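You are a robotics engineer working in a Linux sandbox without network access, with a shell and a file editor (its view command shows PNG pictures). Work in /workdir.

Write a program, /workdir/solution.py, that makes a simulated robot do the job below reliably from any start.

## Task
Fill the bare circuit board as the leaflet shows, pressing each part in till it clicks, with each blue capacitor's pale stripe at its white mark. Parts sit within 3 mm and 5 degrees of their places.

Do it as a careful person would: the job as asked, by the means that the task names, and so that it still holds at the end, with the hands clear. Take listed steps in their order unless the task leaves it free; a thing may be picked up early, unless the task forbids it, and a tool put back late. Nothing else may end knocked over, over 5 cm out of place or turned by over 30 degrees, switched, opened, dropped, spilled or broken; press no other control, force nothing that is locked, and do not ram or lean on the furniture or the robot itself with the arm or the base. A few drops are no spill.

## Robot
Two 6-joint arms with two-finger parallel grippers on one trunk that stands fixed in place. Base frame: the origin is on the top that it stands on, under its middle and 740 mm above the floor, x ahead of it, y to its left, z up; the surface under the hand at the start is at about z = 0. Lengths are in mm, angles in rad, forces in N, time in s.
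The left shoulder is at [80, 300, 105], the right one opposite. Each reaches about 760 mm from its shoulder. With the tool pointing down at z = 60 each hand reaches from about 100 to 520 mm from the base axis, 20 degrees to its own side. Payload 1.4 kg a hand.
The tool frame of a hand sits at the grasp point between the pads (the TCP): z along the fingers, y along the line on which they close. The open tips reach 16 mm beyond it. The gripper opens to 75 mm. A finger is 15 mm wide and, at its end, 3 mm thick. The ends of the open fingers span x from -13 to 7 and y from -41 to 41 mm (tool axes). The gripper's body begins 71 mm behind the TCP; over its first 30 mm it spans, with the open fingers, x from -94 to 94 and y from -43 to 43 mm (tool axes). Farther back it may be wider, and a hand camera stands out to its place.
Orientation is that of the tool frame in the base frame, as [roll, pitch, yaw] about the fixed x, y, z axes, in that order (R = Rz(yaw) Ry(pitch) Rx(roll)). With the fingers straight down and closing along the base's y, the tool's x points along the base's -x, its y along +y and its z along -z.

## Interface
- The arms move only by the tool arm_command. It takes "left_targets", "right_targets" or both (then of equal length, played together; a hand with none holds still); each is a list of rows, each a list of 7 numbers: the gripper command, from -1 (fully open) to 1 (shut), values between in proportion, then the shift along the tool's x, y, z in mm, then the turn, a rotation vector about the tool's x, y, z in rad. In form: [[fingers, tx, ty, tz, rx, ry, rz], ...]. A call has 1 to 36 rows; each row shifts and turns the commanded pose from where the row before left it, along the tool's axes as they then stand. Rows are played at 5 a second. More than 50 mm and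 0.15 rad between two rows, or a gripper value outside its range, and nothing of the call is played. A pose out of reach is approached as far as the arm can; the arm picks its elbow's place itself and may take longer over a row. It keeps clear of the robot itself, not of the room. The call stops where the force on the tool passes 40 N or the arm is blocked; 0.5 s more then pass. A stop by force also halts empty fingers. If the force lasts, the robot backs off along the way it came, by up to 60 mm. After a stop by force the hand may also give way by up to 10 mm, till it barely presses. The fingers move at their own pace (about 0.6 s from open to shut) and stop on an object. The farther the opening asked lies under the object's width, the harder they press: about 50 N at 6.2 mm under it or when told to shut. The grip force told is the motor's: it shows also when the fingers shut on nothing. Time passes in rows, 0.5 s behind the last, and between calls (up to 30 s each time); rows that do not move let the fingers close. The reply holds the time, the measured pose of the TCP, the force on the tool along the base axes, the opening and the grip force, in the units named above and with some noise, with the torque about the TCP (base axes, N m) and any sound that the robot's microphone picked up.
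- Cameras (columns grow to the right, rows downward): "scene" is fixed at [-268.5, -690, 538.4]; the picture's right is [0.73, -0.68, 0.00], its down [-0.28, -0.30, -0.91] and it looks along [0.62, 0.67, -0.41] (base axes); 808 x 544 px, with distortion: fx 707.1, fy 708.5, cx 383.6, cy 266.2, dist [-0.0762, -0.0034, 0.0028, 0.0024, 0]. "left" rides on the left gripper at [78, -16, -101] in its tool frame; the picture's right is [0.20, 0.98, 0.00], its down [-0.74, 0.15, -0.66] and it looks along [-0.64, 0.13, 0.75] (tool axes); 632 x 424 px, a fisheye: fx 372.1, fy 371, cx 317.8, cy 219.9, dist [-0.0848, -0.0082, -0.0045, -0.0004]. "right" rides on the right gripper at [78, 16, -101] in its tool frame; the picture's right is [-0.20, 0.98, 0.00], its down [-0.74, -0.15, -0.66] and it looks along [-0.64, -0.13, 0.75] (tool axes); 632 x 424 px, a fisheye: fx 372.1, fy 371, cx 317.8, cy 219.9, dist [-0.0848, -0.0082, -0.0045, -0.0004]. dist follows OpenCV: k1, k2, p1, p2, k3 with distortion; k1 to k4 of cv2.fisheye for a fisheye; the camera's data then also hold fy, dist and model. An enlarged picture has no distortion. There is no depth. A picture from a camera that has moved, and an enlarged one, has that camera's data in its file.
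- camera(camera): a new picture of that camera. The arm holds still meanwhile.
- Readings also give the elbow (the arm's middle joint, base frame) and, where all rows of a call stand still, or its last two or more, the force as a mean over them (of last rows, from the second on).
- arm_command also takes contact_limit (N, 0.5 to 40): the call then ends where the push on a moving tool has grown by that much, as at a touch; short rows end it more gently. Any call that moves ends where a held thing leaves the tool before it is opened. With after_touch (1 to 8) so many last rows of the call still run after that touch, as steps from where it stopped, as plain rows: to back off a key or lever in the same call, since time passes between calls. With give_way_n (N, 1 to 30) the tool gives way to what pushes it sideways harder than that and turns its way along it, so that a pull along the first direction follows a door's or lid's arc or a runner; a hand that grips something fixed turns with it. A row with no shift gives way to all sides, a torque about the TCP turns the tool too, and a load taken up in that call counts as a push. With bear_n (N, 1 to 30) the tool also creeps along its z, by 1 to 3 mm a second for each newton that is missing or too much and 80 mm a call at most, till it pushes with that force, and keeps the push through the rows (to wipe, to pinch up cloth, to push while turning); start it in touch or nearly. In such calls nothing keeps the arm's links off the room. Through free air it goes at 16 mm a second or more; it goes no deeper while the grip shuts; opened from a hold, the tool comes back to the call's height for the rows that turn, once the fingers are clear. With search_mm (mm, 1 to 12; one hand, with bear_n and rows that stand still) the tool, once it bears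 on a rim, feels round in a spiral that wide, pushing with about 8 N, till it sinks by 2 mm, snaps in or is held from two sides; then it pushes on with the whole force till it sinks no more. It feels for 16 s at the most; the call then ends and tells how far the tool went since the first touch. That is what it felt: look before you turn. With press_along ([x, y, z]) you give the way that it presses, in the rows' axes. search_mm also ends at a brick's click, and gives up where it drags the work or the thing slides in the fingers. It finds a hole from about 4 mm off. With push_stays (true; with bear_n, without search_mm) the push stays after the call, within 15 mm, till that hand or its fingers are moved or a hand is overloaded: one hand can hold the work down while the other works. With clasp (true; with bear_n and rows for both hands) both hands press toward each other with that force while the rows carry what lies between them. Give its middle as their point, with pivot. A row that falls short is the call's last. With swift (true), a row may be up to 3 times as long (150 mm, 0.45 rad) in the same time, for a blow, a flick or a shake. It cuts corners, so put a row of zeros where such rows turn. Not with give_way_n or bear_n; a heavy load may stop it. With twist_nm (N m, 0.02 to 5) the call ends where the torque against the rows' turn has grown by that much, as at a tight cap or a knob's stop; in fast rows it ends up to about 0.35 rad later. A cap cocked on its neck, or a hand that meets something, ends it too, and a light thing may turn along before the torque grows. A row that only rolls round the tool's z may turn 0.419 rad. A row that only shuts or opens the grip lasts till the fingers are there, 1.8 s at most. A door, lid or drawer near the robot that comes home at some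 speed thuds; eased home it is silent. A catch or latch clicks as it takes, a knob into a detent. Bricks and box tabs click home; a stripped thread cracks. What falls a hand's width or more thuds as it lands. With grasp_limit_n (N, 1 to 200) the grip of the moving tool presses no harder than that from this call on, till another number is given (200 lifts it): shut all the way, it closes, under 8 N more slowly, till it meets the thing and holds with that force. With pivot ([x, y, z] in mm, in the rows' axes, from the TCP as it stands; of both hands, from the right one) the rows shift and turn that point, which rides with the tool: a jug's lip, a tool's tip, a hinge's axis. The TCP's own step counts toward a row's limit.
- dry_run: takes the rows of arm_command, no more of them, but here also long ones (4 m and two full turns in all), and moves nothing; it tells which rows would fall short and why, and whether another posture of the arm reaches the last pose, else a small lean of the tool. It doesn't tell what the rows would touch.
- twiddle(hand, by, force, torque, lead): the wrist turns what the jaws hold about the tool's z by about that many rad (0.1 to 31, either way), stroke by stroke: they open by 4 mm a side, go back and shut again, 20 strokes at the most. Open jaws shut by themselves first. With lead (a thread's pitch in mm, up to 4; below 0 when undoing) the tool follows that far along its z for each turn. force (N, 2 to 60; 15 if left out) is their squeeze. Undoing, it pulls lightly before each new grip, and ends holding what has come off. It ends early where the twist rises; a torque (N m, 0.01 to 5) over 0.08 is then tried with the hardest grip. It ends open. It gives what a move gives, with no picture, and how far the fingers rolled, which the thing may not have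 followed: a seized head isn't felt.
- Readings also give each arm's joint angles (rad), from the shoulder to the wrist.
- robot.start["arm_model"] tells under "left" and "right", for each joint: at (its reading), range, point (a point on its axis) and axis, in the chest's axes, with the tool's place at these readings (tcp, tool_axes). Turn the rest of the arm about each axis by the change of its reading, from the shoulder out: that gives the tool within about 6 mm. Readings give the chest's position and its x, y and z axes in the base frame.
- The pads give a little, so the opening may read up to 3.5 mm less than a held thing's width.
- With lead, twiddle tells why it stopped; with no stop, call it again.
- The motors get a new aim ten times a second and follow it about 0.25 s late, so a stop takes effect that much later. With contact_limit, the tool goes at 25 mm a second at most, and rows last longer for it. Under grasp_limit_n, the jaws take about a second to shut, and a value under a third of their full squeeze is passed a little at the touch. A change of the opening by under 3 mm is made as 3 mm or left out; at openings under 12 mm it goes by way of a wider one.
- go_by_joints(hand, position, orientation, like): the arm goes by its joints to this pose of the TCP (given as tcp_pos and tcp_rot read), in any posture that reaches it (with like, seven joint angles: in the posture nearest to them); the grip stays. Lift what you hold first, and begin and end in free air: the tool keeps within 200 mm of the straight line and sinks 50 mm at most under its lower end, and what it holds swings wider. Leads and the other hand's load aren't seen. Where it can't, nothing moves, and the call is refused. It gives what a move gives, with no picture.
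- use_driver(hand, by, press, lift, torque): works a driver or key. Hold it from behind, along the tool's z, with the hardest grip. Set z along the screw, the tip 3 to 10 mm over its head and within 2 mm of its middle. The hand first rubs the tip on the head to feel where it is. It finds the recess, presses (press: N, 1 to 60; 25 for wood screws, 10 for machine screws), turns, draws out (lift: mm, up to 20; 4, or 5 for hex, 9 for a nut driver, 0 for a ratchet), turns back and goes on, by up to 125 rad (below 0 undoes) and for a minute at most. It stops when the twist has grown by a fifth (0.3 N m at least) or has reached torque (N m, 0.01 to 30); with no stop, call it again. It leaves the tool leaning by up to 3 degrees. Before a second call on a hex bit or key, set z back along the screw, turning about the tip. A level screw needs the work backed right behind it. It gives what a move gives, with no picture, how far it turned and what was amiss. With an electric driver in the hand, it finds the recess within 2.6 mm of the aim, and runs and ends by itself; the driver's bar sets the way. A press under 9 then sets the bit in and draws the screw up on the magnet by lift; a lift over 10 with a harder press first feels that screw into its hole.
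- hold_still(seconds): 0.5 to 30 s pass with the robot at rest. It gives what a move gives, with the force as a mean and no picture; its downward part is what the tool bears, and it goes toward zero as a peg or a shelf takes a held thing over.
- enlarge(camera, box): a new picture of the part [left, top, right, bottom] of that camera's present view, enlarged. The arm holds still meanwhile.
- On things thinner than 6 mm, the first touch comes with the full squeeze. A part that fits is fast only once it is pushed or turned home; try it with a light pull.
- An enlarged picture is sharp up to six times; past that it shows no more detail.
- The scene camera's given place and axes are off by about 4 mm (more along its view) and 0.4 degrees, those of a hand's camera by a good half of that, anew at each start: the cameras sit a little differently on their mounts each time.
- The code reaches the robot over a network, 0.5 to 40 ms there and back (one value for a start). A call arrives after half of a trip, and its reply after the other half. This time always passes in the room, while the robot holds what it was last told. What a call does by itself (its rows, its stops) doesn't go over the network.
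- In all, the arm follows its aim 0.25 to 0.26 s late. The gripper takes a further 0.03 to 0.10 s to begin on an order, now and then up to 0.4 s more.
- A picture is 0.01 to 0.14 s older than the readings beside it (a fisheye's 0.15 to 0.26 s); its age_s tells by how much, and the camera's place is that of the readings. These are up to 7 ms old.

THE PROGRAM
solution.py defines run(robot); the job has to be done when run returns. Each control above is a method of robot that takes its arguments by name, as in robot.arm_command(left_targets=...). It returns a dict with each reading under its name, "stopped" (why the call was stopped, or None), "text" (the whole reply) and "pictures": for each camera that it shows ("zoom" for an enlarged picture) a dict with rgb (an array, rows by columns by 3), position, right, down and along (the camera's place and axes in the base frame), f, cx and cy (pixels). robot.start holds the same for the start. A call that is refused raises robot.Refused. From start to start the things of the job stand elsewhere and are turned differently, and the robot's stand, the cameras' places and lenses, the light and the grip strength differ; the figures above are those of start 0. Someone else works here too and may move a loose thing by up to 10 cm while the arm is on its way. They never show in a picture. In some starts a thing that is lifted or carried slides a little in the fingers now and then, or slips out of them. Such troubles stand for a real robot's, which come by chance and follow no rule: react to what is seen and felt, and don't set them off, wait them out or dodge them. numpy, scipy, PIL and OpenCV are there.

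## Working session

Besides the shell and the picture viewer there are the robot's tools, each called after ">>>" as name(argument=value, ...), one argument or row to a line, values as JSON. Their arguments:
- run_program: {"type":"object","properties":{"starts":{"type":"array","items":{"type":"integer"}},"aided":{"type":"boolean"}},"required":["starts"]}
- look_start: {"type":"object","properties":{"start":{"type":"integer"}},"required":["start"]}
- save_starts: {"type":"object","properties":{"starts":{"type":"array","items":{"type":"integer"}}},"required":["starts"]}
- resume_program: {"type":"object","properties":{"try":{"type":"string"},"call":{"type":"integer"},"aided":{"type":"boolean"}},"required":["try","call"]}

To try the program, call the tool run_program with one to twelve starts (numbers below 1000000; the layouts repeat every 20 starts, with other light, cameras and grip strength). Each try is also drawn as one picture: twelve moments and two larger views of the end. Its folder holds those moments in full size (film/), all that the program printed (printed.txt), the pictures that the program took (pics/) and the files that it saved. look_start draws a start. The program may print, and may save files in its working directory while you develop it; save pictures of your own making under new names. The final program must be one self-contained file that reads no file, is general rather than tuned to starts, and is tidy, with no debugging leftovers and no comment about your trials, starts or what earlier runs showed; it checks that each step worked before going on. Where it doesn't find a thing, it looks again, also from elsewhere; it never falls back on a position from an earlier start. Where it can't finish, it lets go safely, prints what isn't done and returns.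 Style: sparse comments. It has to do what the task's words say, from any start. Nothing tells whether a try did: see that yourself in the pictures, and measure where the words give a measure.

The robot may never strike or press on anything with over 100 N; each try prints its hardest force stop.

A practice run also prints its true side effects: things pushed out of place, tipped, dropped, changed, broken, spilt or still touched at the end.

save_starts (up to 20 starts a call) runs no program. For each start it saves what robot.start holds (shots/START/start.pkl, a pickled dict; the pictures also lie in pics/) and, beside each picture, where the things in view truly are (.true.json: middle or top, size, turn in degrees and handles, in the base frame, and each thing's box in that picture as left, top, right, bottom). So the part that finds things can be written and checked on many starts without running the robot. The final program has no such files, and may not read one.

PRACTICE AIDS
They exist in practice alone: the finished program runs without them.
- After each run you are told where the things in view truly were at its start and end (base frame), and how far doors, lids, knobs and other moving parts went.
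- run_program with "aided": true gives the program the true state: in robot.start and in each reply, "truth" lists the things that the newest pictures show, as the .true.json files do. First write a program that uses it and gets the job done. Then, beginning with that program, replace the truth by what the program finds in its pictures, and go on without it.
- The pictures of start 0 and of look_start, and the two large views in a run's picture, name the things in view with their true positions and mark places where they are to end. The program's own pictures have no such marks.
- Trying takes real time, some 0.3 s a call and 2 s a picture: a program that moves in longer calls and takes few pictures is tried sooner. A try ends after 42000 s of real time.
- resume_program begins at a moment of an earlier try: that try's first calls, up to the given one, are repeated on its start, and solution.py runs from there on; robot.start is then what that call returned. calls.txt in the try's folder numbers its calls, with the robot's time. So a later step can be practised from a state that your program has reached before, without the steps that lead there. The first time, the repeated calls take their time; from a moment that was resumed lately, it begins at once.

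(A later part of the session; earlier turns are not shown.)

```bash
cd /workdir && cat src/c_vision.py src/d_parts.py
```

```text
# ---------------------------------------------------------------- pictures

def sample(image, pixels):
    flat = pixels.reshape(-1, pixels.shape[-2], 2).astype(np.float32)
    values = cv2.remap(image, flat, None, cv2.INTER_LINEAR, borderMode=cv2.BORDER_REPLICATE)
    return values.reshape(pixels.shape[:-1] + image.shape[2:])


def blur(image, sigma):
    return cv2.GaussianBlur(image, (0, 0), sigma)


class View:
    """A picture with its camera's pose, how sure that pose is, and what of the robot stood in it."""

    def __init__(self, picture, T=np.eye(4), riding=(), standing=()):
        self.rgb, self.T, self.riding, self.standing = picture['rgb'], T, list(riding), list(standing)
        self.focus = np.array([picture['f'], picture.get('fy', picture['f'])])
        self.size = np.array(self.rgb.shape[1::-1])
        self.bend = picture['dist'] if picture.get('model') == 'fisheye' else None
        self.middle = np.array([picture['cx'], picture['cy']]) - (.5 if self.bend is None else .85)
        self.sureness = np.diag(1 / np.repeat([.8, .003], 3) ** 2)
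        self.name, self.gain, self.cache = None, np.ones(3), {}

    @property
    def eye(self):
        return self.T[:3, 3]

    @property
    def robot(self):
        return [(body, self.T @ T) for body, T in self.riding] + self.standing

    def bent(self, angle):
        return angle * np.polyval([*self.bend[::-1], 1], angle * angle)

    def project_local(self, points):
        flat, depth = points[..., :2], points[..., 2]
        if self.bend is None:
            return flat / np.maximum(depth, 1)[..., None] * self.focus + self.middle
        off = norm(flat) + 1e-9
        return flat * (self.bent(np.minimum(np.arctan2(off, depth), 1.35)) / off)[..., None] * self.focus + self.middle

    def project(self, points):
        return self.project_local((points - self.eye) @ self.T[:3, :3])

    def rays(self, pixels):
        flat = (pixels - self.middle) / self.focus
        if self.bend is not None:
            angles, off = np.linspace(0, 1.35, 200), norm(flat) + 1e-9
            flat = flat * (np.tan(np.interp(off, self.bent(angles), angles)) / off)[..., None]
        return unit(np.concatenate([flat, np.ones(flat.shape[:-1] + (1,))], -1)) @ self.T[:3, :3].T

    def holds(self, pixels, border=3):
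        inside = ((pixels > border) & (pixels < self.size - 1 - border)).all(-1)
        return inside if self.bend is None else inside & (norm(pixels - self.middle) < .52 * self.size[0] - border)

    def scale(self, point):
        """Pixels to the millimetre at a point."""
        ray = unit(point - self.eye)
        across = unit(np.cross(ray, self.T[:3, 0]))
        return norm(self.project(point + np.array([across, np.cross(ray, across)])) - self.project(point)).mean()

    def blurred(self, sigma):
        level = max(int(round(2 * np.log2(sigma))), -1)
        if level not in self.cache:
            self.cache[level] = blur(np.float32(self.rgb), 2 ** (level / 2))
        return self.cache[level]


def shown_edges(view, body, T, scene, thin=1):
    """The body's edge samples that the view shows, in world terms."""
    edges = body.edges[::thin]
    towards = unit(apply(inv(T), view.eye) - edges[:, :3])
    a, b = np.einsum('ij,ij->i', towards, edges[:, 6:9]), np.einsum('ij,ij->i', towards, edges[:, 9:12])
    lengths = edges[:, 12] * norm(np.cross(towards, edges[:, 3:6]))
    lengths = lengths * np.where(a * b < 0, 1, edges[:, 13] * np.clip(4 * np.minimum(a, b) - .2, 0, 1))
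    keep = lengths > .2 * edges[:, 12]
    points = apply(T, edges[:, :3])
    keep[keep] = view.holds(view.project(points[keep]), 5)
    points, along = points[keep], edges[keep, 3:6] @ T[:3, :3].T
    across = unit(np.cross(along, points - view.eye))
    seen = in_sight([(body, T)] + scene, view.eye, points)
    for side in (-1, 1):
        seen[seen] = in_sight(view.robot, view.eye, points[seen] + side * across[seen], 1.5)
    return points[seen], along[seen], across[seen], lengths[keep][seen], edges[keep, 14][seen]


def match_edges(view, points, along, across, lengths, bright, reach):
    """How far across each edge sample the picture's own edge lies, and how clear it is (0 to 1)."""
    centre = view.project(points)
    side, run = view.project(points + across) - centre, view.project(points + along) - centre
    step = np.maximum(reach / 8, .5 / norm(side))
    taps = np.arange(-11, 12)
    spread = unit(run) * (lengths * norm(side))[:, None]
    pixels = (centre[:, None, None] + (side * step[:, None])[:, None, None] * taps[:, None]
              + spread[:, None, None] * np.array([-.33, 0, .33])[:, None, None])
    profile = sample(view.blurred(.8 * np.median(step * norm(side))), pixels).mean(1)
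    change = profile[:, 4:] + profile[:, 3:-1] - profile[:, 1:-3] - profile[:, :-4]
    strength = np.where(bright[:, None] == 0, norm(change), np.maximum(change.sum(-1) * np.sign(bright)[:, None], 0) / 1.7)
    inner = strength[:, 1:-1]
    contrast = inner / (profile[:, 3:-3].mean(-1) + 40)
    clear = contrast ** 2 / (contrast ** 2 + .1 ** 2) * ((inner > strength[:, :-2]) & (inner >= strength[:, 2:]))
    offsets = taps[3:-3] * step[:, None]
    best = (clear * contrast ** .25 * np.exp(-(offsets / np.maximum(reach, 4 * step)[:, None]) ** 2)).argmax(1)
    rows = np.arange(len(best))
    before, at, after = (strength[rows, best + k] for k in range(3))
    finer = np.clip((before - after) / np.minimum(2 * (before - 2 * at + after), -1e-6), -.5, .5)
    smear = np.sign(bright) * np.hypot(bright, np.hypot(1 / norm(side), 1.2 * step)) - bright
    return offsets[rows, best] + finer * step + smear, clear[rows, best], 1 / norm(side)


def edge_pull(view, edges, centre, reach):
    """Normal equations for the motion about centre that lays the edges on the picture's, and their support."""
    points, _, across, lengths, _ = edges
    if len(points) < 3:
        return np.zeros((6, 6)), np.zeros(6), 0.
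    offsets, clear, pixel = match_edges(view, *edges, reach)
    spread = np.hypot(.1, .45 * pixel)
    fit = clear / (1 + (offsets / np.maximum(reach / 2.5, 1.5 * spread)) ** 2) ** 2
    rows = np.concatenate([across, np.cross(points - centre, across)], 1)
    weighted = rows.T * (fit * lengths / 6 / spread ** 2)
    return weighted @ rows, weighted @ offsets, fit @ lengths / lengths.sum()


def moved_edges(edges, motion):
    points, along, across, *rest = edges
    return apply(motion, points), along @ motion[:3, :3].T, across @ motion[:3, :3].T, *rest


def anchor(view, scene, reaches=(3, 3, 2, 1.2, .8, .6), least=.3, landmarks=()):
    """Correct the camera's pose by the edges of the board and the nests; returns how much edge agreed."""
    parts = [shown_edges(view, body, T, scene) for body, T in [(body, np.eye(4)) for body in (BOARD, PALLET, BLOCKS)] + list(landmarks)]
    edges = [np.concatenate(column) for column in zip(*parts)]
    start, total = view.T, np.zeros(6)
    for reach in reaches:
        H, pull, support = edge_pull(view, edges, view.eye, reach)
        step = np.linalg.solve(H + view.sureness, -pull - view.sureness @ total)
        view.T, total = about(view.eye, step) @ view.T, total + step
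    if support < least:
        view.T = start
        return None
    view.sureness = view.sureness + H
    return H, support * edges[3].sum(), support


def find_board(view, margin, turns):
    """Search the picture for the board's print; returns the match's strength and the camera pose it implies."""
    def detail(image):
        return blur(image, 1.2) - blur(image, 5)

    print_ = np.zeros((130 * 8, 190 * 8), np.uint8)
    for loop, bright in silkscreen():
        cv2.fillPoly(print_, [np.int32((loop[:, 1::-1] + (95, 65)) * 8)], int(bright > 0))
    print_ = detail(cv2.resize(np.float32(print_), (190, 130), interpolation=cv2.INTER_AREA))
    xs, ys = np.arange(-65 - margin, 65 + margin) + .5, np.arange(-95 - margin, 95 + margin) + .5
    plane = sample(np.float32(view.rgb), view.project(grid(xs, ys, [BOARD_TOP]).reshape(len(xs), len(ys), 3)))
    green = blur(np.float32(blur(plane[..., 1] - 1.15 * plane[..., 0], 3) > 0), 2)
    plane = np.clip(detail(plane[..., 0]), -12, 20) * green + RANDOM.normal(0, .7, green.shape).astype(np.float32)
    found = []
    for angle, scale in grid(turns, (.88, .94, 1, 1.06, 1.12)):
        turned = cv2.warpAffine(print_, cv2.getRotationMatrix2D((94.5, 64.5), angle, scale), (190, 130))
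        _, strength, _, place = cv2.minMaxLoc(cv2.matchTemplate(plane, turned, cv2.TM_CCORR_NORMED))
        found.append((strength, angle, scale, place))
    strength, angle, scale, (column, row) = max(found)
    motion = shift(row - margin, column - margin) @ turn(Z, np.radians(angle))
    camera = inv(motion) @ view.T
    camera[:3, 3] = (camera[:3, 3] - BOARD_TOP * UP) / scale + BOARD_TOP * UP
    return strength, camera


def locate_board(view, margin):
    """Set the view's pose from a rough one by the board; returns the information in it, or None."""
    guess = view.T
    for margin, turns in [(margin, range(-30, 31, 3))] * (margin > 50) + [(40, range(-8, 9, 2))] * (margin > 10):
        view.T = find_board(view, margin, turns)[1]
    for reaches in ((8, 6, 6, 5, 4, 3), (4, 3, 3, 2, 2, 1.2, .8, .6)):
        view.sureness = np.diag(np.repeat([15, .05], 3) ** -2.)
        agreed = anchor(view, FURNITURE, reaches, 0)
    if agreed[2] > .38 and agreed[1] > 1000:
        return agreed[0]
    view.T, view.sureness = guess, np.diag(np.repeat([15, .05], 3) ** -2.)
    return None


def pixel_grid(view, step):
    return grid(*[np.arange(step / 2 - .5, size - step / 2, step) for size in view.size])


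def white_balance(views, scene):
    """The gains that give the pallet its usual colour in these pictures."""
    colours = []
    for view in views:
        pixels = pixel_grid(view, 8)
        pixels = pixels[view.holds(pixels)]
        bare = cast(scene + view.robot, view.eye, view.rays(pixels))[1] == PAINTS.index('pallet')
        colours += list(sample(view.rgb, pixels[None])[0][bare] + 1.)
    colours = np.array(colours)
    tint = np.median((colours / colours[:, 1:2])[colours.max(1) <= max(250, np.percentile(colours.max(1), 20))], 0)
    return np.array([154, 150, 130]) / tint / np.median(colours[:, 1])


# ---------------------------------------------------------------- parts in pictures

# Each paint's colours under white balance: runs from a dark to a light shade, with their spread and share.
SHADES = {
    'pallet': [((70, 67, 56), (220, 213, 185), 2.8, 1), ((15, 13, 6), (90, 82, 50), 5, .05)],
    'mat': [((18, 28, 24), (95, 142, 121), 4.5, 1)],
    'navy': [((12, 15, 21), (80, 95, 128), 4.5, 1), ((4, 4, 4), (30, 32, 34), 4, .1)],
    'board': [((15, 60, 32), (115, 175, 135), 10, 1), ((90, 140, 105), (255, 255, 255), 7, .1)],
    'brass': [((40, 32, 5), (220, 190, 90), 14, 1)],
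    'white': [((115, 111, 104), (255, 250, 245), 4, 1)],
    'metal': [((50, 51, 52), (245, 245, 250), 4, 1), ((60, 59, 53), (160, 157, 144), 3, .4)],
    'red': [((55, 14, 12), (200, 52, 47), 10, 1), ((150, 40, 36), (230, 110, 105), 10, .3)],
    'yellow': [((100, 80, 12), (255, 215, 60), 12, 1)],
    'black': [((5, 5, 5), (60, 61, 62), 3.5, 1), ((60, 61, 62), (130, 132, 132), 3, .2)],
    'coil': [((25, 14, 5), (210, 125, 65), 11, 1), ((10, 28, 12), (75, 155, 85), 10, .4)],
    'blue': [((18, 16, 40), (68, 64, 140), 7, 1), ((50, 48, 100), (140, 138, 175), 8, .25)],
    'stripe': [((85, 83, 97), (225, 222, 242), 6, 1)],
    'grey': [((20, 20, 21), (170, 172, 178), 4, 1)]}
PART_PAINTS = PAINTS[PAINTS.index('white'):-1]
CUBE = pose(Rotation.create_group('O').as_matrix())


def likelihood(colours, paint):
    total = 0
    for dark, light, spread, share in SHADES[paint]:
        run, offset = np.subtract(light, dark, dtype=np.float32), colours - np.float32(dark)
        miss = offset - np.clip(offset @ run / (run @ run), 0, 1)[..., None] * run
        total = total + np.float32(share / spread ** 2 / norm(run)) / (1 + np.einsum('...i,...i', miss, miss) / (6 * spread ** 2)) ** 4
    return total


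def paint_odds(view, scene, step):
    """On a coarser grid: how much more each pixel looks like each part's paint than like what should be there."""
    pixels = pixel_grid(view, step)
    shape = len(np.unique(pixels[:, 0])), -1
    depth, behind, _ = cast(scene + view.robot, view.eye, view.rays(pixels))
    behind = np.where(view.holds(pixels, 0), behind, 0).reshape(shape)
    raw = sample(view.blurred(.45 * step), pixels.reshape(*shape, 2))
    colours = np.minimum(np.where(raw.min(-1, keepdims=True) > 235, raw * view.gain.mean(), raw * view.gain), 255).astype(np.float32)
    likes = {paint: likelihood(colours, paint) for paint in SHADES}
    usual = 3e-7 + .03 * sum(likes.values())
    for paint, like in likes.items():
        usual = usual + like * cv2.dilate(np.uint8(behind == PAINTS.index(paint)), np.ones((3, 3), np.uint8))
    odds = {paint: (likes[paint] - usual) / (likes[paint] + usual) for paint in PART_PAINTS}
    known = ndimage.minimum_filter(~np.isin(behind, [0, PAINTS.index('robot')]), 3)
    return odds, depth.reshape(shape), known


class Clues:
    """A view boiled down for scoring many poses of a part quickly."""

    def __init__(self, view, scene, point):
        self.view, scale = view, view.scale(point)
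        self.step = max(scale / 2.2, 1.)
        odds, depth, known = paint_odds(view, scene, self.step)
        self.depth = ndimage.minimum_filter(depth, 2)
        tone = np.log(sample(view.blurred(.55 * self.step), pixel_grid(view, self.step).reshape(*depth.shape, 2)) + 40)
        du, dv = np.gradient(tone, axis=(0, 1))
        tensor = np.stack([(dv * dv).sum(-1), -2 * (du * dv).sum(-1), (du * du).sum(-1)], -1)
        tensor /= tensor[..., :1] + tensor[..., 2:] + .05 ** 2
        odds['print'] = 5 * (blur(tensor[..., 0] + tensor[..., 2], 1.5) - .45)
        colours = np.stack([np.where(known, odds[p], np.minimum(odds[p], .2)) if p in odds else 0 * depth for p in PAINTS], -1)
        self.levels = [(blur(colours, sigma).reshape(-1, len(PAINTS)), blur(tensor, sigma).reshape(-1, 3) * gain)
                       for sigma, gain in ((2.4, 2.), (.9, 1.2))]

    def cells(self, local):
        pixels = (self.view.project_local(local) + .5) / self.step
        u, v = (np.clip(pixels[..., k], 0, self.depth.shape[k] - 1).astype(np.int32) for k in (0, 1))
        cells = u * self.depth.shape[1] + v
        inside = (np.abs(pixels[..., 0] - u) < 1) & (np.abs(pixels[..., 1] - v) < 1)
        return cells, inside & (norm(local) < self.depth.ravel()[cells] + 3), pixels

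    def colour(self, kind, poses, level=1, thin=1):
        """The area of the part's picture that has the right paint less that which has not, and the whole area."""
        points, normals, area, paints = kind.body.skin
        seen = (inv(self.view.T) @ poses).astype(np.float32)
        local = apply(seen, np.float32(points[::thin]))
        facing = -np.einsum('nmi,nmi->nm', unit(local), np.float32(normals[::thin]) @ np.swapaxes(seen[:, :3, :3], 1, 2))
        cells, shown, _ = self.cells(local)
        weight = np.maximum(facing, 0) * shown * (area * thin) * (paints[::thin] != 'other')
        return (weight * self.levels[level][0][cells, [PAINTS.index(p) for p in paints[::thin]]]).sum(1), weight.sum(1)

    def score(self, kind, poses, level):
        thin = 1 + len(kind.body.edges) // 350
        edges = np.float32(kind.body.edges[::thin])
        seen = (inv(self.view.T) @ poses).astype(np.float32)
        eye = inv(seen)[:, :3, 3]
        a, b = (eye @ edges[:, k:k + 3].T - (edges[:, k:k + 3] * edges[:, :3]).sum(1) for k in (6, 9))
        which, edge = np.nonzero((a * b < 0) | (edges[:, 13] > 0) & (a > 0) & (b > 0))
        local = np.einsum('nij,nj->ni', seen[which, :3, :3], edges[edge, :3]) + seen[which, :3, 3]
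        cells, shown, pixels = self.cells(local)
        along = np.einsum('nij,nj->ni', seen[which, :3, :3], edges[edge, 3:6])
        run = (self.view.project_local(local + along) + .5) / self.step - pixels
        (u, v), tensor = unit(run).T, self.levels[level][1][cells]
        response = np.minimum(tensor[:, 0] * u * u + tensor[:, 1] * u * v + tensor[:, 2] * v * v, 1) - .35
        lines = np.bincount(which, response * shown * edges[edge, 12] * norm(run) / 2.2 * thin, len(poses))
        return self.colour(kind, poses, level, 2)[0] + 2.5 * lines

    def slide(self, kind, T, reach):
        """The pose, shifted across the view to where it suits this picture best."""
        ray = unit(apply(T, kind.middle) - self.view.eye)
        right = unit(np.cross(self.view.T[:3, Y], ray))
        steps = grid(*[np.linspace(-reach, reach, 9)] * 2)
        poses = pose(position=steps @ [right, np.cross(ray, right)]) @ T
        return poses[np.argmax(self.score(kind, poses, 1) - 20 * (norm(steps) / reach) ** 2)]


def evolve(kind, clues, poses, stages):
    """Let each pose try random small changes and keep the better; fewer poses go on from stage to stage."""
    centred, back = poses @ pose(position=kind.middle), pose(position=-kind.middle)
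    for keep, level, rounds, tries, reach, swing in stages:
        def score(candidates):
            return sum(clue.score(kind, candidates @ back, level) for clue in clues)

        scores = score(centred)
        order = np.argsort(-scores)[:keep]
        centred, scores, rows = centred[order], scores[order], np.arange(len(order))
        for _ in range(rounds):
            sizes = RANDOM.choice([.15, .5, 1.], (len(rows), tries, 2))
            changed = centred[:, None] @ exp6(RANDOM.normal(0, 1, (len(rows), tries, 6)) * np.repeat(sizes * (reach, swing), 3, -1))
            new = score(changed.reshape(-1, 4, 4)).reshape(-1, tries)
            best = new.argmax(1)
            better = new[rows, best] > scores
            centred[better], scores[better] = changed[rows, best][better], new[rows, best][better]
    return centred[np.argsort(-scores)] @ back


def polish(kind, T, views, scene, each, prior):
    """Lay the part's edges on those of the views, each view with its own small error.

    Returns the pose, the pose as each view has it, and the lengths of edge that agree and that should show.
    """
    centre, count = apply(T, kind.middle), len(views)
    belief, sureness = prior or (T, np.diag(np.repeat([10, .5], 3) ** -2.))
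    trusts = []
    for view in views:
        lever = np.eye(6)
        lever[:3, 3:] = np.cross(centre - view.eye, np.eye(3))
        trusts.append(np.linalg.inv(lever @ np.linalg.inv(view.sureness) @ lever.T + np.diag(np.repeat([.05, .001], 3) ** 2)))
    for turn_, reach in enumerate((2, 1.5, 1.2, 1, .7, .5)):
        if turn_ % 2 == 0:
            edges = [moved_edges(shown_edges(view, kind.body, own, scene), inv(own)) for view, own in zip(views, each)]
        H, pull = np.zeros((count + 1, 6, count + 1, 6)), np.zeros((count + 1, 6))
        H[-1, :, -1], pull[-1] = sureness, sureness @ twist_at(centre, belief @ inv(T))
        agreed = 0
        for k, view in enumerate(views):
            own, drawn, support = edge_pull(view, moved_edges(edges[k], each[k]), centre, reach)
            tie = trusts[k] @ twist_at(centre, T @ inv(each[k]))
            H[k, :, k], H[k, :, -1], H[-1, :, k], pull[k] = own + trusts[k], -trusts[k], -trusts[k], drawn + tie
            H[-1, :, -1] += trusts[k]
            pull[-1] -= tie
            agreed += support * edges[k][3].sum()
        steps = np.linalg.solve(H.reshape(pull.size, -1), pull.ravel()).reshape(-1, 6)
        *each, T = about(centre, steps) @ np.array(each + [T])
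    return T, each, agreed, sum(e[3].sum() for e in edges)


def unlikely(kind, T, scene):
    """By how much a part lying at this pose would reach into other things, or float above them."""
    points = apply(T, kind.points)
    solid = [item for item in scene if item[0] is not CLIPS]
    depth = -min(clearance(solid, points[:len(points) - len(kind.pins)], 0, 1), clearance(GROUND, points, 0, 1))
    return max(depth - 1.5, clearance(scene, points, 0, 8) - 1.5, 0)


def resting(kind, T, scene):
    """The pose moved up out of the ground, or down onto what is under it, by a little."""
    poses = shift(z=np.arange(0, 3.1, .25)) @ T
    sunk = clearance(GROUND, apply(poses, kind.points), 0, 1) < -.2
    return poses[sunk.argmin()] if sunk[0] else shift(z=-np.clip(clearance(scene, apply(T, kind.points), 0, 3) - .2, 0, 3)) @ T


class Fit:
    """A part's pose in some views, with its merit against other fits and its quality from 0 to 1."""

    def __init__(self, kind, T, clues, scene, lying=True, reach=3., prior=None):
        self.kind = kind
        self.T, self.each, agreed, length = polish(kind, T, [clue.view for clue in clues], scene,
                                                   [clue.slide(kind, T, reach) if reach else T for clue in clues], prior)
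        right, area = np.sum([clue.colour(kind, own[None]) for clue, own in zip(clues, self.each)], 0)[:, 0]
        self.amiss = unlikely(kind, self.T, scene) if lying else 0
        self.merit = agreed - .35 * length + (.25 if lying else .1) * right - 15 * self.amiss
        self.edges, self.colour = agreed / (length + 10), right / (area + 20)
        self.lead = np.inf
        self.quality = self.edges + .5 * self.colour - .05 * self.amiss


def look_alikes(kind):
    """Turns of the part that leave its bulk about as it was."""
    if kind is FUSE:
        return []
    if kind is CAPACITOR:
        turns = [turn(Z, a) @ over for a in np.arange(12) * np.pi / 6 for over in (np.eye(4), FLIP)][1:]
    else:
        turns = [T for T in CUBE if np.abs(np.abs(T[:3, :3]) @ kind.size - kind.size).max() < 5.5 and np.trace(T) < 3.9]
    return [pose(position=kind.middle) @ T @ pose(position=-kind.middle) for T in turns]


def symmetries(kind):
    """Turns of the part after which it fits its place as well as before."""
    if kind is FUSE:
        return (turn(Z, [[0], [np.pi]]) @ about(kind.middle, np.arange(24)[:, None] * [0, 0, 0, 0, np.pi / 12, 0])).reshape(-1, 4, 4)
    return turn(Z, [0.] if kind in (RELAY, RECTIFIER, CAPACITOR) else [0, np.pi])


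def same_pose(kind, A, B, within=3., swing=.3):
    if norm(apply(A, kind.middle) - apply(B, kind.middle)) > within:
        return False
    if kind is FUSE:
        return abs(A[:3, Y] @ B[:3, Y]) > np.cos(swing)
    return angle_between(A @ symmetries(kind), B).min() < swing


def follow_up(kind, T, clues, scene, spread):
    """The best fit near where a part should be, or turned over or round if that suits the pictures far better."""
    centre, eye, starts = apply(T, kind.middle), clues[0].view.eye, []
    for start in evolve(kind, clues, np.repeat(T[None], 20, 0), [(20, 0, 7, 8, 4, .12), (8, 1, 6, 10, 1, .06)]):
        if len(clues) == 1:
            ray = apply(start, kind.middle) - eye
            start = pose(position=unit(ray) * norm(centre - eye) - ray) @ start
        if len(starts) < 3 and not any(same_pose(kind, start, other, .5, .06) for other in starts):
            starts.append(start)
    fits = [Fit(kind, T, clues, scene, False, reach, (T, spread)) for reach in (0, 3)]
    fits += [Fit(kind, start, clues, scene, False, reach, (T, spread / 9)) for start, reach in zip(starts[:1] + starts, (2, 0, 0, 0))]
    best = max(fits, key=lambda fit: fit.merit - 2 * norm(twist_at(centre, fit.T @ inv(T)) * np.repeat([1, 20], 3)))
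    turned = [best.T @ other for other in look_alikes(kind) if not same_pose(kind, other, np.eye(4))]
    scores = sum(clue.score(kind, own @ inv(best.T) @ np.array(turned), 1) for clue, own in zip(clues, best.each)) if turned else []
    rivals = [Fit(kind, turned[i], clues, scene, False, 2, (turned[i], spread / 9)) for i in np.argsort(scores)[::-1][:2]]
    return max([best, *rivals], key=lambda fit: fit.merit + 25 * (fit is best))


def recognise(kind, clues, scene, point):
    """The best fit of a kind near a point; its lead is over the best different pose."""
    turns = (turn(Z, np.arange(5) * np.pi / 10)[:, None] @ CUBE).reshape(-1, 4, 4)
    size = kind.size.max()
    start = evolve(kind, clues, pose(position=point) @ turns @ pose(position=-kind.middle), [(12, 0, 5, 8, size / 5, .1)])[0]
    seeds = pose(position=apply(start, kind.middle)) @ turns @ pose(position=-kind.middle)
    poses = evolve(kind, clues, np.concatenate([start[None], seeds]),
                   [(60, 0, 4, 5, size / 14, .2), (20, 0, 6, 8, 1.5, .15), (8, 1, 8, 12, .7, .08)])
    fits = []
    for T in poses:
        if len(fits) < 3 and not any(same_pose(kind, T, fit.T, 1.5, .15) for fit in fits):
            fits.append(Fit(kind, T, clues, scene))
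    first = max(fits, key=lambda fit: fit.merit)
    for other in look_alikes(kind):
        if not any(same_pose(kind, first.T @ other, fit.T, 1, .1) for fit in fits):
            fits.append(Fit(kind, first.T @ other, clues, scene))
    best = max(fits, key=lambda fit: fit.merit)
    best.lead = min([best.merit - fit.merit for fit in fits if not same_pose(kind, fit.T, best.T, 4, .6)], default=np.inf)
    return best


# The paints that give a thing away, the kinds that it may then be, and its rough radius.
SIGNS = [(('blue', 'stripe'), [CAPACITOR], 16), (('yellow',), [FILM], 9), (('red',), [RED], 6), (('coil',), [CHOKE], 11),
         (('black',), [RELAY, CHOKE, RECTIFIER], 12), (('metal',), [RECTIFIER, FUSE, RELAY], 8),
         (('white', 'metal'), [WHITE, RESISTOR, FUSE, RECTIFIER], 6)]


def strangers(views, scene, area):
    """Places where the views agree on a part's paint that the scene doesn't explain: strength, point and sign."""
    xs, ys = (np.arange(area[:, k].min() - 10, area[:, k].max() + 11, 3) for k in (X, Y))
    ground = grid(xs, ys, [200.])
    ground[:, Z] = np.maximum(PALLET_TOP * (PALLET.solids[0].distance(ground * (1, 1, 0) + 5 * UP) < 3),
                              BOARD_TOP * (np.abs(ground[:, :2]) < (66, 96)).all(1))
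    total, count = np.zeros((2, len(SIGNS), len(ground)))
    for view in views:
        odds, depth, known = paint_odds(view, scene, 2)
        for k, (paints, _, radius) in enumerate(SIGNS):
            local = apply(inv(view.T), ground + radius * UP)
            pixels, distance = view.project_local(local), norm(local)
            near = np.flatnonzero(view.holds(pixels, 2) & (distance < 480))
            cells = (pixels[near, ::-1] - .5)[None] / 2
            shown = (sample(np.float32(known), cells)[0] > .9) & (sample(depth, cells)[0] > distance[near] - radius)
            weight = shown * np.minimum(300 / distance[near], 1) ** 2
            total[k, near] += weight * sample(np.float32(np.maximum(np.max([odds[p] for p in paints], 0), 0)), cells)[0]
            count[k, near] += weight
    found = []
    for sign, sums, counts in zip(SIGNS, total, count):
        heat = blur((sums / (counts + .3)).reshape(len(xs), len(ys)), sign[2] / 3 * .6)
        peaks = np.flatnonzero((heat == ndimage.maximum_filter(heat, sign[2] * 2 // 3 + 1)) & (heat > .1))
        found += [(heat.flat[k], ground[k] + sign[2] * UP, sign) for k in peaks]
    return sorted(found, key=lambda item: -item[0])
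```

```bash
cd /workdir && ls runs | tail -8; python dev/sum.py 026; cat dev/lib.py
```

```text
023_start3
024_start0
025_start23
025_start41
025_start44
026_start25
026_start46
026_start47
026_start25
  189 fuse: NOPLAN pick inse..p4.3 snap7
  228 red header: pick hand inse..p1. snap3
  272 white header: pick hand inse..p1.1 snap5
  324 film capacitor: pick hand inse...p4.5 snap4
  375 film capacitor: pick hand inse...p2.5 snap3
  422 relay: pick [424 the relay is not where it was] find2 pick hand inse..p4.7 snap5
  494 resistor: pick hand inse..p4. snap4
  550 resistor: pick hand inse....p3.1 snap4
  605 rectifier: pick [617 the left hand did not get hold of the rectifier] find2 pick hand inse..p0.9 snap4
  682 choke: pick hand inse. [719 the choke has shifted in the fingers] inse.p-1.8.....p-1.6.. [763 the choke has shifted in the fingers] inse. [776 the choke has shifted in the fingers] set_ put_ find2 pick [809 the left hand did not get hold of the choke] find2 pick hand inse..p1.9..p0.8.p1..p6..p1...p1.... [942 the choke did not go into its place] inse..p2.7 snap4
  968 capacitor: pick hand inse...p5.1.p5. snap7
  1027 capacitor: pick hand inse.....p5.2.p5.1.p5.1.p5..p3.1 snap21
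  1132 capacitor: pick hand inse...........p5.1 [1209 the capacitor has shifted in the fingers] hand hand inse......... [1288 the capacitor has shifted in the fingers] inse... [1308 the capacitor has shifted in the fingers] set_ put_ pick inse.....p5...p5...... [1383 the capacitor did not go into its place] inse....p4.2 snap4
  1415 capacitor: pick hand inse...... [1471 the capacitor has shifted in the fingers] hand hand inse...p2.8 snap3
026_start46
  186 fuse: pick inse.... [218 the right arm could not reach]. [224 the right arm could not reach]. [230 the right arm could not reach]. [236 the right arm could not reach]. [242 the right arm could not reach]. [248 the right arm could not reach]. [254 the right arm could not reach]. [260 the right arm could not reach] snap17
  . [265 the right arm could not reach] pick [285 the right hand did not get hold of the red header] find2 pick [314 the right hand did not get hold of the red header] find2 pick [343 the right hand did not get hold of the red header] find2 pick [372 the right hand did not get hold of the red header] find2 pick [413 the right hand did not get hold of the red header] find2 [432 the right arm could not reach]
026_start47
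  201 fuse: pick inse....p2.3 snap3
  242 red header: pick hand inse..p-0.4.p0.4 snap6
  297 white header: pick hand inse....p-0.5.p0.5 snap6
  361 film capacitor: pick hand inse..p4.4 snap4
   find pick hand inse...p5.7.p3.3 snap6
  542 relay: pick inse..p2..p2.1.p2.1.p2.2.p2..p2.1 snap20
  621 resistor: pick hand inse...p1.6.p0.3 snap7
  682 resistor: pick hand inse..p3.2 snap3
   [733 the left arm has no free way] pick [735 the left arm has no free way] pick [737 the left arm has no free way] pick hand inse..p-0.1 [787 the left arm could not reach]. [792 the left arm could not reach]. [797 the left arm could not reach]. [802 the left arm could not reach]. [807 the left arm could not reach]. [812 the left arm could not reach]. [817 the left arm could not reach]. [822 the left arm could not reach]. [827 the left arm could not reach]. [832 the left arm could not reach]. [837 the left arm could not reach] [838 the rectifier did not go into its place]
import glob,pickle,time,sys,os,json
exec(''.join(open(f).read() for f in sorted(glob.glob('/workdir/src/*.py'))))
np.set_printoptions(precision=2,suppress=True,linewidth=170)
def draw(view,items,scene=(),k=1,img=None,col=(255,0,255)):
    im=cv2.resize(view.rgb,None,fx=k,fy=k,interpolation=cv2.INTER_CUBIC) if img is None else img
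    for body,T in items:
        p,al,ac,ln,br=shown_edges(view,body,T,list(scene))
        if not len(p): continue
        a=(view.project(p-al*ln[:,None]*.22)+.5)*k-.5; b=(view.project(p+al*ln[:,None]*.22)+.5)*k-.5
        for u,v in zip(a,b): cv2.line(im,tuple(np.int32(u*16)),tuple(np.int32(v*16)),col,1,cv2.LINE_AA,4)
    return im
def sheet(ims,cols,path='/workdir/a.png',size=None):
    if size: ims=[cv2.resize(i,None,fx=size/max(i.shape[:2]),fy=size/max(i.shape[:2]),interpolation=cv2.INTER_AREA) for i in ims]
    H=max(i.shape[0] for i in ims); W=max(i.shape[1] for i in ims); out=np.zeros((H*-(-len(ims)//cols),W*cols,3),np.uint8)
    for n,i in enumerate(ims): out[n//cols*H:n//cols*H+i.shape[0],n%cols*W:n%cols*W+i.shape[1]]=i
    cv2.imwrite(path,out[...,::-1])
def label(im,s):
    im=np.ascontiguousarray(im); cv2.putText(im,s,(5,22),0,.7,(0,0,0),4); cv2.putText(im,s,(5,22),0,.7,(255,255,0),1); return im
MOUNT0={'left':exp6([78.22,-16.54,-100.32,-.5991,-.4891,1.3027]),'right':exp6([78.15,16.23,-100.26,-.5132,-.6329,1.6892])}
def old_view(d,e):
    B=d['B'].copy(); B[2,3]=0; v=e['v']; h=v['h']
    V=View(dict(rgb=v['rgb'],f=v['f'],fy=v['fy'],cx=v['cx'],cy=v['cy'],model=v['model'],dist=v['d']),inv(B)@v['T'])
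    tool=V.T@inv(shift(*d['x'][h][6:9])@MOUNT0[h]@exp6([0,0,0,*d['x'][h][9:12]]))
    tool=inv(V.T)@tool; V.riding=[(FINGERS[s],tool@shift(y=s*v['w']/2)) for s in(1,-1)]+[(palm(MOUNT0[h])[0],tool)]
    return V
def unpack(p):
    V=View(dict(rgb=p['rgb'],f=p['focus'][0],fy=p['focus'][1],cx=p['middle'][0],cy=p['middle'][1],model='fisheye' if p['bend'] is not None else None,dist=p['bend']),p['T'])
    V.middle=p['middle']+(0 if p['bend'] is not None or 'new' in p else np.array([.6,1.5])*p['focus']/372/1.1); V.sureness=p['sureness']; V.name=p['name']; other='left' if V.name=='right' else 'right'
    V.riding=list(zip([FINGERS[1],FINGERS[-1],RAILS],p['riding'])); V.standing=list(zip(LINKS[:2]+LINKS+[FINGERS[1],FINGERS[-1],PALM[other]],p['standing']))
    return V
PALM={h:palm(MOUNT0[h])[0] for h in SIDE}
NAMES={'cartridge fuse':FUSE,'white header':WHITE,'red header':RED,'film capacitor':FILM,'power relay':RELAY,'cement resistor':RESISTOR,'finned rectifier':RECTIFIER,'ring choke':CHOKE,'electrolytic capacitor':CAPACITOR}
def datasets():
    for f in sorted(glob.glob('/workdir/runs/01[78]_start*/log.pkl')+glob.glob('/workdir/runs/0*_start*/survey.pkl')):
        d=pickle.load(open(f,'rb')); d['id']=f.split('/')[-2].split('start')[1]; yield d
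def load(d):
    for e in d['log']: e['V']=unpack(e['v'])
    d['gain']={h:white_balance([e['V'] for e in d['log'] if e['tag']!='zoom' and e['V'].name==h],FURNITURE) for h in SIDE}
    for e in d['log']: e['V'].gain=d['gain'][e['V'].name]
    d['parts']=[(NAMES[t['name']],t,np.array(t['centre'])-d['B'],[e['V'] for e in d['log'] if e['tag']=='zoom' and e['t']['centre']==t['centre']]) for t in d['truth'] if t['name'] in NAMES]
    return d
BY={k.name:k for k in KINDS}
class FakeRobot:
    def __init__(s,n=0): s.start=pickle.load(open(f'/workdir/shots/{n}/start.pkl','rb'))
def restore(f,n=0):
    d=pickle.load(open(f,'rb')); c=Cell(FakeRobot(n))
    for a in c.arms: vars(a).update(d['arms'][a.name]); a.q=a.aim=a.home; a.opening=a.width=0; a.palm,a.palm_balls=palm(a.mount)
    c.loose=[Part(BY[k],resting(BY[k],T,FURNITURE)) for k,T,q in d['loose']]; c.surveyed=True
    d['B']=np.array([t for t in d['truth'] if t['name']=='bare board'][0]['centre'][:2]+[0])
    return c,d
def checkpoint(run,call=None):
    src=open('/workdir/dev/run.py').read(); exec(src[src.index('def shared'):src.index('class Counted')],globals()); import io as _io; globals()['io']=_io
    CK=pickle.load(open(glob.glob(f'/workdir/runs/{run}*')[0]+'/ck.pkl','rb'))
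    return list(CK) if call is None else load_job(CK[call],FakeRobot(0))
```

```bash
cd /workdir && awk '$1>=675 && $1<=965' runs/026_start25/trace.txt | grep -v ' width\| settle' | cut -c1-190 | head -150
```

```text
676    fit #102 e0.53 c0.28 [ 0.  -0.1  0.  -0.2 -0.1 -0. ] [ 0.1 -0.1 -0.  -0.2 -0.1 -0. ]
676   probe [-0.6 -0.1  0.9] [-0.7 -0.1  0.9] [-0.5 -0.1  0.9] [0.  0.  0.3]
677    press [  0.  -53.2 -44.4  32.9 -43.8   2.9] [-0.8  0.6 17.2] [-46.  -55.9  33.4]
678    ! right None ['heard: snap']
678    press [  0.  -67.1 -55.4  35.2 -53.4   4.6] [-0.6  0.6 19.5] [-45.8 -55.4  32. ]
679    press [ 0.  -3.2 -3.6  4.7 -5.   0. ] [-0.1 -0.6  1.2] [-45.1 -56.1  33.9]
682 plan choke 0 rl 5.1 0s
682  pick t=1302
684    fit #103 e0.43 c0.54 [-0.5 -0.2  0.3  1.3  0.  -0.4]
694    fit #104 e0.35 c0.48 [ 0.5  0.3  1.3  0.4 -0.7 -1.1]
694 plan choke 0.7 rl 4.4 0s
694  hand_over t=1320
698    fit #105 e0.37 c0.37 [-0.7  0.2  0.5 -2.1 -0.6  0.8] [ 0.3 -0.1  1.4 -2.1 -0.8  0.7]
710    fit #106 e0.44 c0.01 [-1.  -0.3 -0.  -0.1  2.6 -2.5]
711 plan choke 0.7 l 3.8 0s
711  insert t=1348
715    sight #107 left [ 0.   0.9 -0.5  0.  -0.1  0.1] [ 0.   0.8 -0.4]
716    sight #108 right [ 1.2  0.1  0.6 -0.2 -0.1  0.1] [1.1 0.1 0.5]
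719    fit #109 e0.46 c0.28 [ 0.3 -0.9 -0.6 -4.3  0.3 -0.7] [ 0.2 -0.9 -0.6 -4.3  0.3 -0.7]
719   peck [ 1.3 -0.6  7.2] [ 1.4 -0.7  5.6] [-3.7  0.6 -0.1]
719 SETBACK the choke has shifted in the fingers
719  recover t=1363
723    fit #110 e0.45 c0.37 [0.4 0.6 0.  4.1 1.4 0.7]
723 plan choke 0.7 l 3.7 0s
723  insert t=1369
728    sight #111 left [-0.   0.5 -0.4  0.1 -0.1  0.1] [-0.   0.5 -0.4]
729    sight #112 right [ 0.1  0.1  0.1 -0.1  0.   0.1] [0.1 0.1 0.1]
732    fit #113 e0.42 c0.24 [-0.3 -0.8 -0.6 -0.9 -0.5 -0.5] [-0.3 -0.8 -0.6 -0.9 -0.5 -0.5]
732   peck [0.2 0.1 2.9] [0.2 0.1 2.8] [-0.2 -0.  -0. ]
733    press [  0.  -35.4 -24.2 -38.2 -11.9   0.4] [ 0.5 -0.4  5.2] [ -3.5 -61.5  33.8]
734    press [  0.  -73.7 -47.7 -76.6 -21.3   1.9] [ 1.  -0.2 11.9] [ -3.2 -60.5  32.1]
736    fit #114 e0.63 c0.27 [ 0.5  0.1 -1.6 -0.3 -0.1 -0.1] [ 1.  -0.5  0.2 -0.5 -0.2 -0. ]
736   probe [ 1.2  2.5 -1.8] [ 1.1  2.5 -1.6] [0.3 0.  0.2]
737    press [ 0.  -4.8  2.7 -8.4 -3.6  3. ] [-1.1  1.7  0.8] [ -2.8 -62.9  33.4]
740    fit #115 e0.46 c0.24 [ 0.2  0.5  1.8 -1.1  1.7  0.4] [ 0.2  0.5  1.8 -1.1  1.7  0.4]
740   peck [ 2.4 -0.3  6.6] [ 2.2 -0.3  5.6] [-2.1  1.3  0.5]
741    OFF left [  2.5  12.9 -43.4  28.5   4.1   3.1]
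743    fit #116 e0.47 c0.26 [-0.4 -1.4 -0.8 -1.1 -0.2  0.2] [-0.5 -1.4 -0.8 -1.1 -0.2  0.2]
743   peck [-1.  -3.8  5.2] [-1.  -3.8  4.7] [-1.1 -0.4 -0.2]
746    fit #117 e0.44 c0.25 [-0.5 -0.6  0.2  3.5 -2.6 -0.6] [-0.6 -0.6  0.2  3.5 -2.6 -0.6]
746   peck [0.6 0.7 4.6] [0.8 0.6 5.9] [ 3.  -2.9 -0.6]
749    fit #118 e0.47 c0.29 [ 0.1  0.1  0.2 -1.1  0.2 -0.1] [-0.   0.1  0.1 -1.1  0.3 -0.1]
749   peck [0.9 0.7 5.6] [0.9 0.7 5.5] [-0.3 -0.3  0. ]
752    fit #119 e0.55 c0.24 [-0.1  0.2 -0.6  2.3  1.8  0.5] [-0.1  0.2 -0.6  2.3  1.8  0.5]
752   peck [-0.5 -0.2 -0. ] [-0.8 -0.2  1.1] [2.5 1.7 0.5]
753    press [  0.  -35.3 -28.3 -36.2 -14.5  -1.5] [ 1.4 -1.1  6.4] [ -4.1 -62.6  32.7]
754    press [  0.  -75.8 -47.5 -75.3 -25.3  -2.2] [-0.4 -0.5 11.4] [ -3.7 -61.5  31.2]
756    fit #120 e0.54 c0.25 [ 0.6  0.7  0.9 -1.7 -0.6  0.8] [ 0.8  1.   1.3 -1.7 -0.7  0.8]
756   probe [ 1.2  2.1 -1.6] [ 0.6  2.1 -1. ] [1.4 1.1 1.4]
757    press [  0.    6.  -20.2  10.3  -3.5   1.1] [-3.2  3.8  0.1] [ -3.3 -63.1  34.9]
760    fit #121 e0.56 c0.22 [-0.3 -0.9 -0.6 -1.  -0.4 -1.1] [-0.4 -0.9 -0.6 -1.  -0.4 -1.1]
760   peck [ 0.2 -1.6  1.7] [ 0.3 -1.6  0.7] [-2.1 -0.5 -0.4]
763    fit #122 e0.50 c0.23 [-0.3  0.1  0.7 -2.  -0.9 -0.5] [-0.4  0.1  0.7 -2.  -0.9 -0.5]
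763   peck [ 0.5 -0.4  6.3] [ 0.8 -0.4  5.2] [-2.4 -1.  -0.6]
763 SETBACK the choke has shifted in the fingers
763  recover t=1430
767    fit #123 e0.45 c0.33 [-0.   3.5  1.5  1.1  1.5  0.3]
767 plan choke 0.7 l 3.2 0s
767  insert t=1436
772    sight #124 left [ 1.2 -1.1 -1.   0.1  0.1 -0.1] [ 1.1 -1.  -0.9]
773    sight #125 right [ 0.7  0.1 -0.5 -0.   0.2  0.1] [ 0.6  0.1 -0.4]
776    fit #126 e0.47 c0.27 [ 0.2 -0.7 -2.3 -7.5 -1.8 -0.9] [ 0.2 -0.7 -2.3 -7.5 -1.8 -0.9]
776   peck [ 0.1 -1.3  2.5] [ 0.4 -1.5 -0.6] [-6.9 -1.2 -0.5]
776 SETBACK the choke has shifted in the fingers
776  recover t=1452
780    fit #127 e0.57 c0.24 [0.2 1.9 0.7 2.5 1.3 0.5]
780  set_aside t=1457
780  put_down t=1457
788    fit #128 NONE
788  find_again t=1473
798  inspect #129 [-102.   55.   26.] choke q0.61 lead491 n3
798 plan choke 0 lr 1.4 0s
798  pick t=1489
800    fit #130 e0.70 c0.47 [-0.4  0.4  1.3 -0.3 -3.1  0.2]
809 SETBACK the left hand did not get hold of the choke
809  recover t=1505
811  find_again t=1508
821  inspect #131 [-127.   61.   27.] choke q0.62 lead91 n3
821 plan choke 0 lr 1.5 0s
821  pick t=1522
823    fit #132 e0.69 c0.47 [-0.1  0.8  0.6  1.4 -0.4  1. ]
830    fit #133 e0.59 c0.41 [ 0.8 -0.1  0.8  0.3  0.9 -0.7]
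830 plan choke 0.7 lr 1.2 0s
830  hand_over t=1537
834    fit #134 e0.62 c0.04 [-0.8 -0.8 -0.1  0.4  0.3  0.4] [-0.1  0.4 -0.1  0.6  0.2  0.4]
850    fit #135 e0.60 c0.11 [ 1.7  0.5  0.2 -0.8  2.4  1.5]
851 plan choke 0.7 r 0.0 0s
851  insert t=1569
855    sight #136 right [ 0.3 -0.4 -0.1  0.1  0.2  0. ] [ 0.3 -0.4 -0.1]
856    sight #137 left [ 0.5 -0.4  0.4  0.1  0.1  0. ] [ 0.4 -0.4  0.4]
859    fit #138 e0.41 c0.35 [-0.1  0.2 -0.1  1.4  0.   0.3] [-0.1  0.2 -0.1  1.4  0.   0.3]
859   peck [-1.2  4.3  7.5] [-1.4  4.3  8.5] [2.1 0.  0.5]
862    fit #139 e0.47 c0.31 [-0.  -0.2  0.1  1.3  0.3  0.1] [-0.  -0.2  0.1  1.3  0.3  0.1]
862   peck [0.  0.  2.3] [-0.1 -0.   2.9] [1.3 0.1 0.3]
863    press [  0.  -20.2 -14.3   3.4 -11.3   0.1] [ 0.  -0.4  6.5] [ -5.  -62.9  35.1]
864    press [  0.  -43.6 -28.2   5.6 -23.5   0.2] [ 1.2 -0.8 10.1] [ -5.5 -63.1  34.6]
866    fit #140 e0.51 c0.25 [ 0.1  1.2 -1.  -7.   0.6  0.3] [ 0.2  1.2 -1.  -7.   0.5  0.3]
866   probe [-0.1 -1.5  1.9] [-0.4 -1.6 -0.6] [-5.4  0.5  0.5]
867    press [ 0.  -4.1 -0.5  1.3 -4.2  0. ] [1.2 0.4 1.5] [ -4.7 -64.3  35.2]
870    fit #141 e0.52 c0.30 [-0.   0.2 -0.5  1.2 -0.5 -0.5] [ 0.   0.2 -0.5  1.2 -0.5 -0.5]
870   peck [ 0.2 -0.9  2. ] [ 0.3 -1.  -0.6] [-5.7 -0.1 -0.3]
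873    fit #142 e0.45 c0.31 [-0.1 -0.   0.  -0.2  0.   0.6] [-0.1  0.   0.  -0.2  0.   0.6]
873   peck [ 0.  -0.5  2.5] [-0.2 -0.5  1.7] [-1.8  0.3  0.5]
874    press [  0.  -20.  -14.7   1.3  -8.9   1.9] [-0.5  0.4  4.8] [ -4.8 -64.6  34.8]
875    press [  0.  -41.2 -28.8   0.3 -17.3   3.2] [0.2 0.2 9.5] [ -5.4 -64.6  33.6]
877    fit #143 e0.51 c0.33 [ 0.   0.1 -0.1 -0.3 -0.1  0.1] [ 0.   0.1 -0.1 -0.3 -0.1  0. ]
877   probe [-0.1 -0.5  0.8] [-0.4 -0.5 -0.1] [-2.1  0.2  0.7]
878    press [  0.  -61.7 -45.7  -3.  -25.1   3.4] [-0.8  0.5 15. ] [ -5.4 -64.6  32.9]
879    press [  0.  -78.  -60.5  -5.  -32.9   4. ] [-0.1  0.4 19.8] [ -5.5 -64.9  32.3]
880    press [  0.  -93.1 -71.1  -4.9 -41.    4.7] [ 0.3  1.3 24.5] [ -7.5 -65.9  30.4]
881    press [  0.2 -98.7 -82.5  -5.9 -46.7   5.4] [ 1.2  1.5 26.6] [ -8.2 -66.1  27.6]
882    press [   0.2 -112.7  -92.3   -8.9  -52.7    6. ] [ 1.6  1.2 30. ] [ -8.4 -66.3  26.9]
883    press [  0.  -15.1 -11.    2.4  -3.8   0.9] [-0.7  0.9  4. ] [ -4.6 -65.3  33.9]
886    fit #144 e0.47 c0.33 [-0.   0.  -0.   0.2  0.2 -0.2] [ 0.   0.  -0.   0.2  0.1 -0.2]
886   peck [-0.4 -0.5  2.4] [-0.3 -0.5  2.1] [-0.7  0.2 -0.1]
887    press [  0.  -21.  -13.7  -2.4  -8.7   0.1] [1.  1.1 4.9] [ -4.9 -64.8  35. ]
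888    press [  0.  -43.1 -27.   -7.1 -15.3   2.6] [ 0.4 -0.8  9.4] [ -5.7 -64.7  33.8]
890    fit #145 e0.49 c0.31 [-0.  -0.1  0.1 -0.1  0.   0.3] [ 0.  -0.1  0.1 -0.1 -0.   0.3]
890   probe [-0.2 -0.4  1. ] [-0.3 -0.4  0.6] [-0.7  0.1  0.3]
891    press [  0.  -60.6 -47.8  -9.9 -20.1   4.6] [ 0.7  1.1 16.7] [ -5.9 -64.5  33.2]
892    press [  0.  -76.8 -63.8 -10.2 -24.3   6.6] [ 0.5  1.4 20.3] [ -6.4 -64.6  32.8]
893    press [  0.  -89.7 -74.5 -10.8 -28.7   8.6] [ 0.9  2.6 24.1] [ -8.1 -65.5  30.2]
894    press [   0.  -101.1  -81.8  -13.4  -31.3   10.4] [ 1.9  1.2 25.6] [ -9.4 -66.   28.1]
895    press [   1.4 -112.4  -95.1  -15.   -41.2    9.1] [ 2.1  2.2 30.1] [ -9.  -66.9  27.6]
896    press [  0.  -14.2 -10.8  -0.6  -4.3   1.1] [0.2 1.6 5.1] [ -4.5 -65.7  34.3]
899    fit #146 e0.50 c0.33 [ 0.  -0.1 -0.  -0.4  0.  -0.2] [ 0.  -0.1 -0.  -0.4  0.  -0.2]
899   peck [0.3 0.5 6. ] [0.2 0.5 5.8] [-0.3  0.1  0.3]
900    press [  0.  -26.8 -11.1  -6.9  -7.3   0.2] [0.3 0.  5.7] [ -4.3 -64.5  39.6]
901    press [  0.  -44.  -32.4  -8.2 -11.3   0.4] [-0.6 -0.6 11.1] [ -5.  -64.1  38.8]
903    fit #147 e0.48 c0.34 [-0.  -0.   0.  -0.  -0.2 -0.1] [-0.  -0.   0.  -0.  -0.2 -0.1]
903   probe [0.3 0.5 6. ] [0.2 0.5 5.9] [-0.2 -0.3  0.2]
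904    press [ 0.  -4.2  1.3  0.  -2.4  2.2] [-0.1  0.1  0.5] [ -4.6 -64.5  40.1]
907    fit #148 e0.53 c0.31 [-0.1  0.1 -0.   0.1  0.   0.2] [-0.1  0.1 -0.   0.1  0.   0.3]
907   peck [-0.1 -0.5  2.4] [-0.1 -0.5  2.3] [-0.2 -0.1 -0. ]
908    press [  0.  -20.3 -14.3  -4.1  -6.9   1. ] [0.4 0.1 4.7] [ -5.  -65.   35.3]
909    press [  0.  -41.8 -28.9 -10.1 -11.7   1.7] [ 1.5  1.4 10.4] [ -5.6 -64.9  34.1]
911    fit #149 e0.48 c0.32 [-0.   0.   0.  -0.2  0.2  0. ] [ 0.   0.   0.  -0.2  0.2  0. ]
911   probe [-0.2 -0.4  1. ] [-0.3 -0.4  0.8] [-0.3  0.1  0.2]
912    press [  0.  -60.8 -47.5 -14.9 -16.3   5. ] [ 2.3  0.9 17.2] [ -6.2 -65.   33.4]
913    press [  0.  -76.8 -63.4 -17.6 -22.2   6.1] [ 1.3  1.2 20.8] [ -6.4 -65.6  32.9]
914    press [  0.  -88.  -77.9 -14.8 -27.5   7.4] [ 0.   1.9 24.3] [ -8.5 -66.5  30.7]
915    press [  0.  -99.6 -84.7 -19.1 -31.5   8.5] [ 1.9  3.4 27.6] [ -9.1 -66.8  28.5]
916    press [   0.1 -111.6  -96.5  -20.9  -37.6    8.7] [ 1.7  1.9 29.1] [ -9.5 -67.4  27.6]
917    press [  1.  -15.5 -10.4  -1.9  -5.6   2.1] [0.9 1.4 4.4] [ -4.6 -66.   34.6]
920    fit #150 e0.52 c0.28 [-0.3 -1.8  2.5  0.5  0.1 -0.6] [-0.7  1.6  0.3  0.8  0.1 -0.6]
920   peck [-0.4 -1.2 10.1] [-0.3 -1.2 10.1] [-0.   0.1 -0.3]
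923    fit #151 e0.47 c0.32 [ 0.3  1.7 -2.5 -0.6 -0.1  0.4] [ 0.4  1.8 -2.5 -0.6 -0.1  0.4]
923   peck [-0.1 -0.5  1.7] [-0.3 -0.5  1.5] [-0.6  0.   0.3]
924    press [  0.  -20.5 -16.8  -0.9  -6.4   3.4] [-1.4 -0.5  4.6] [ -5.  -64.5  34.9]
925    press [  0.  -44.3 -29.5  -6.8 -11.9   5.8] [ 0.4 -0.2 12.2] [ -5.5 -64.4  34. ]
```

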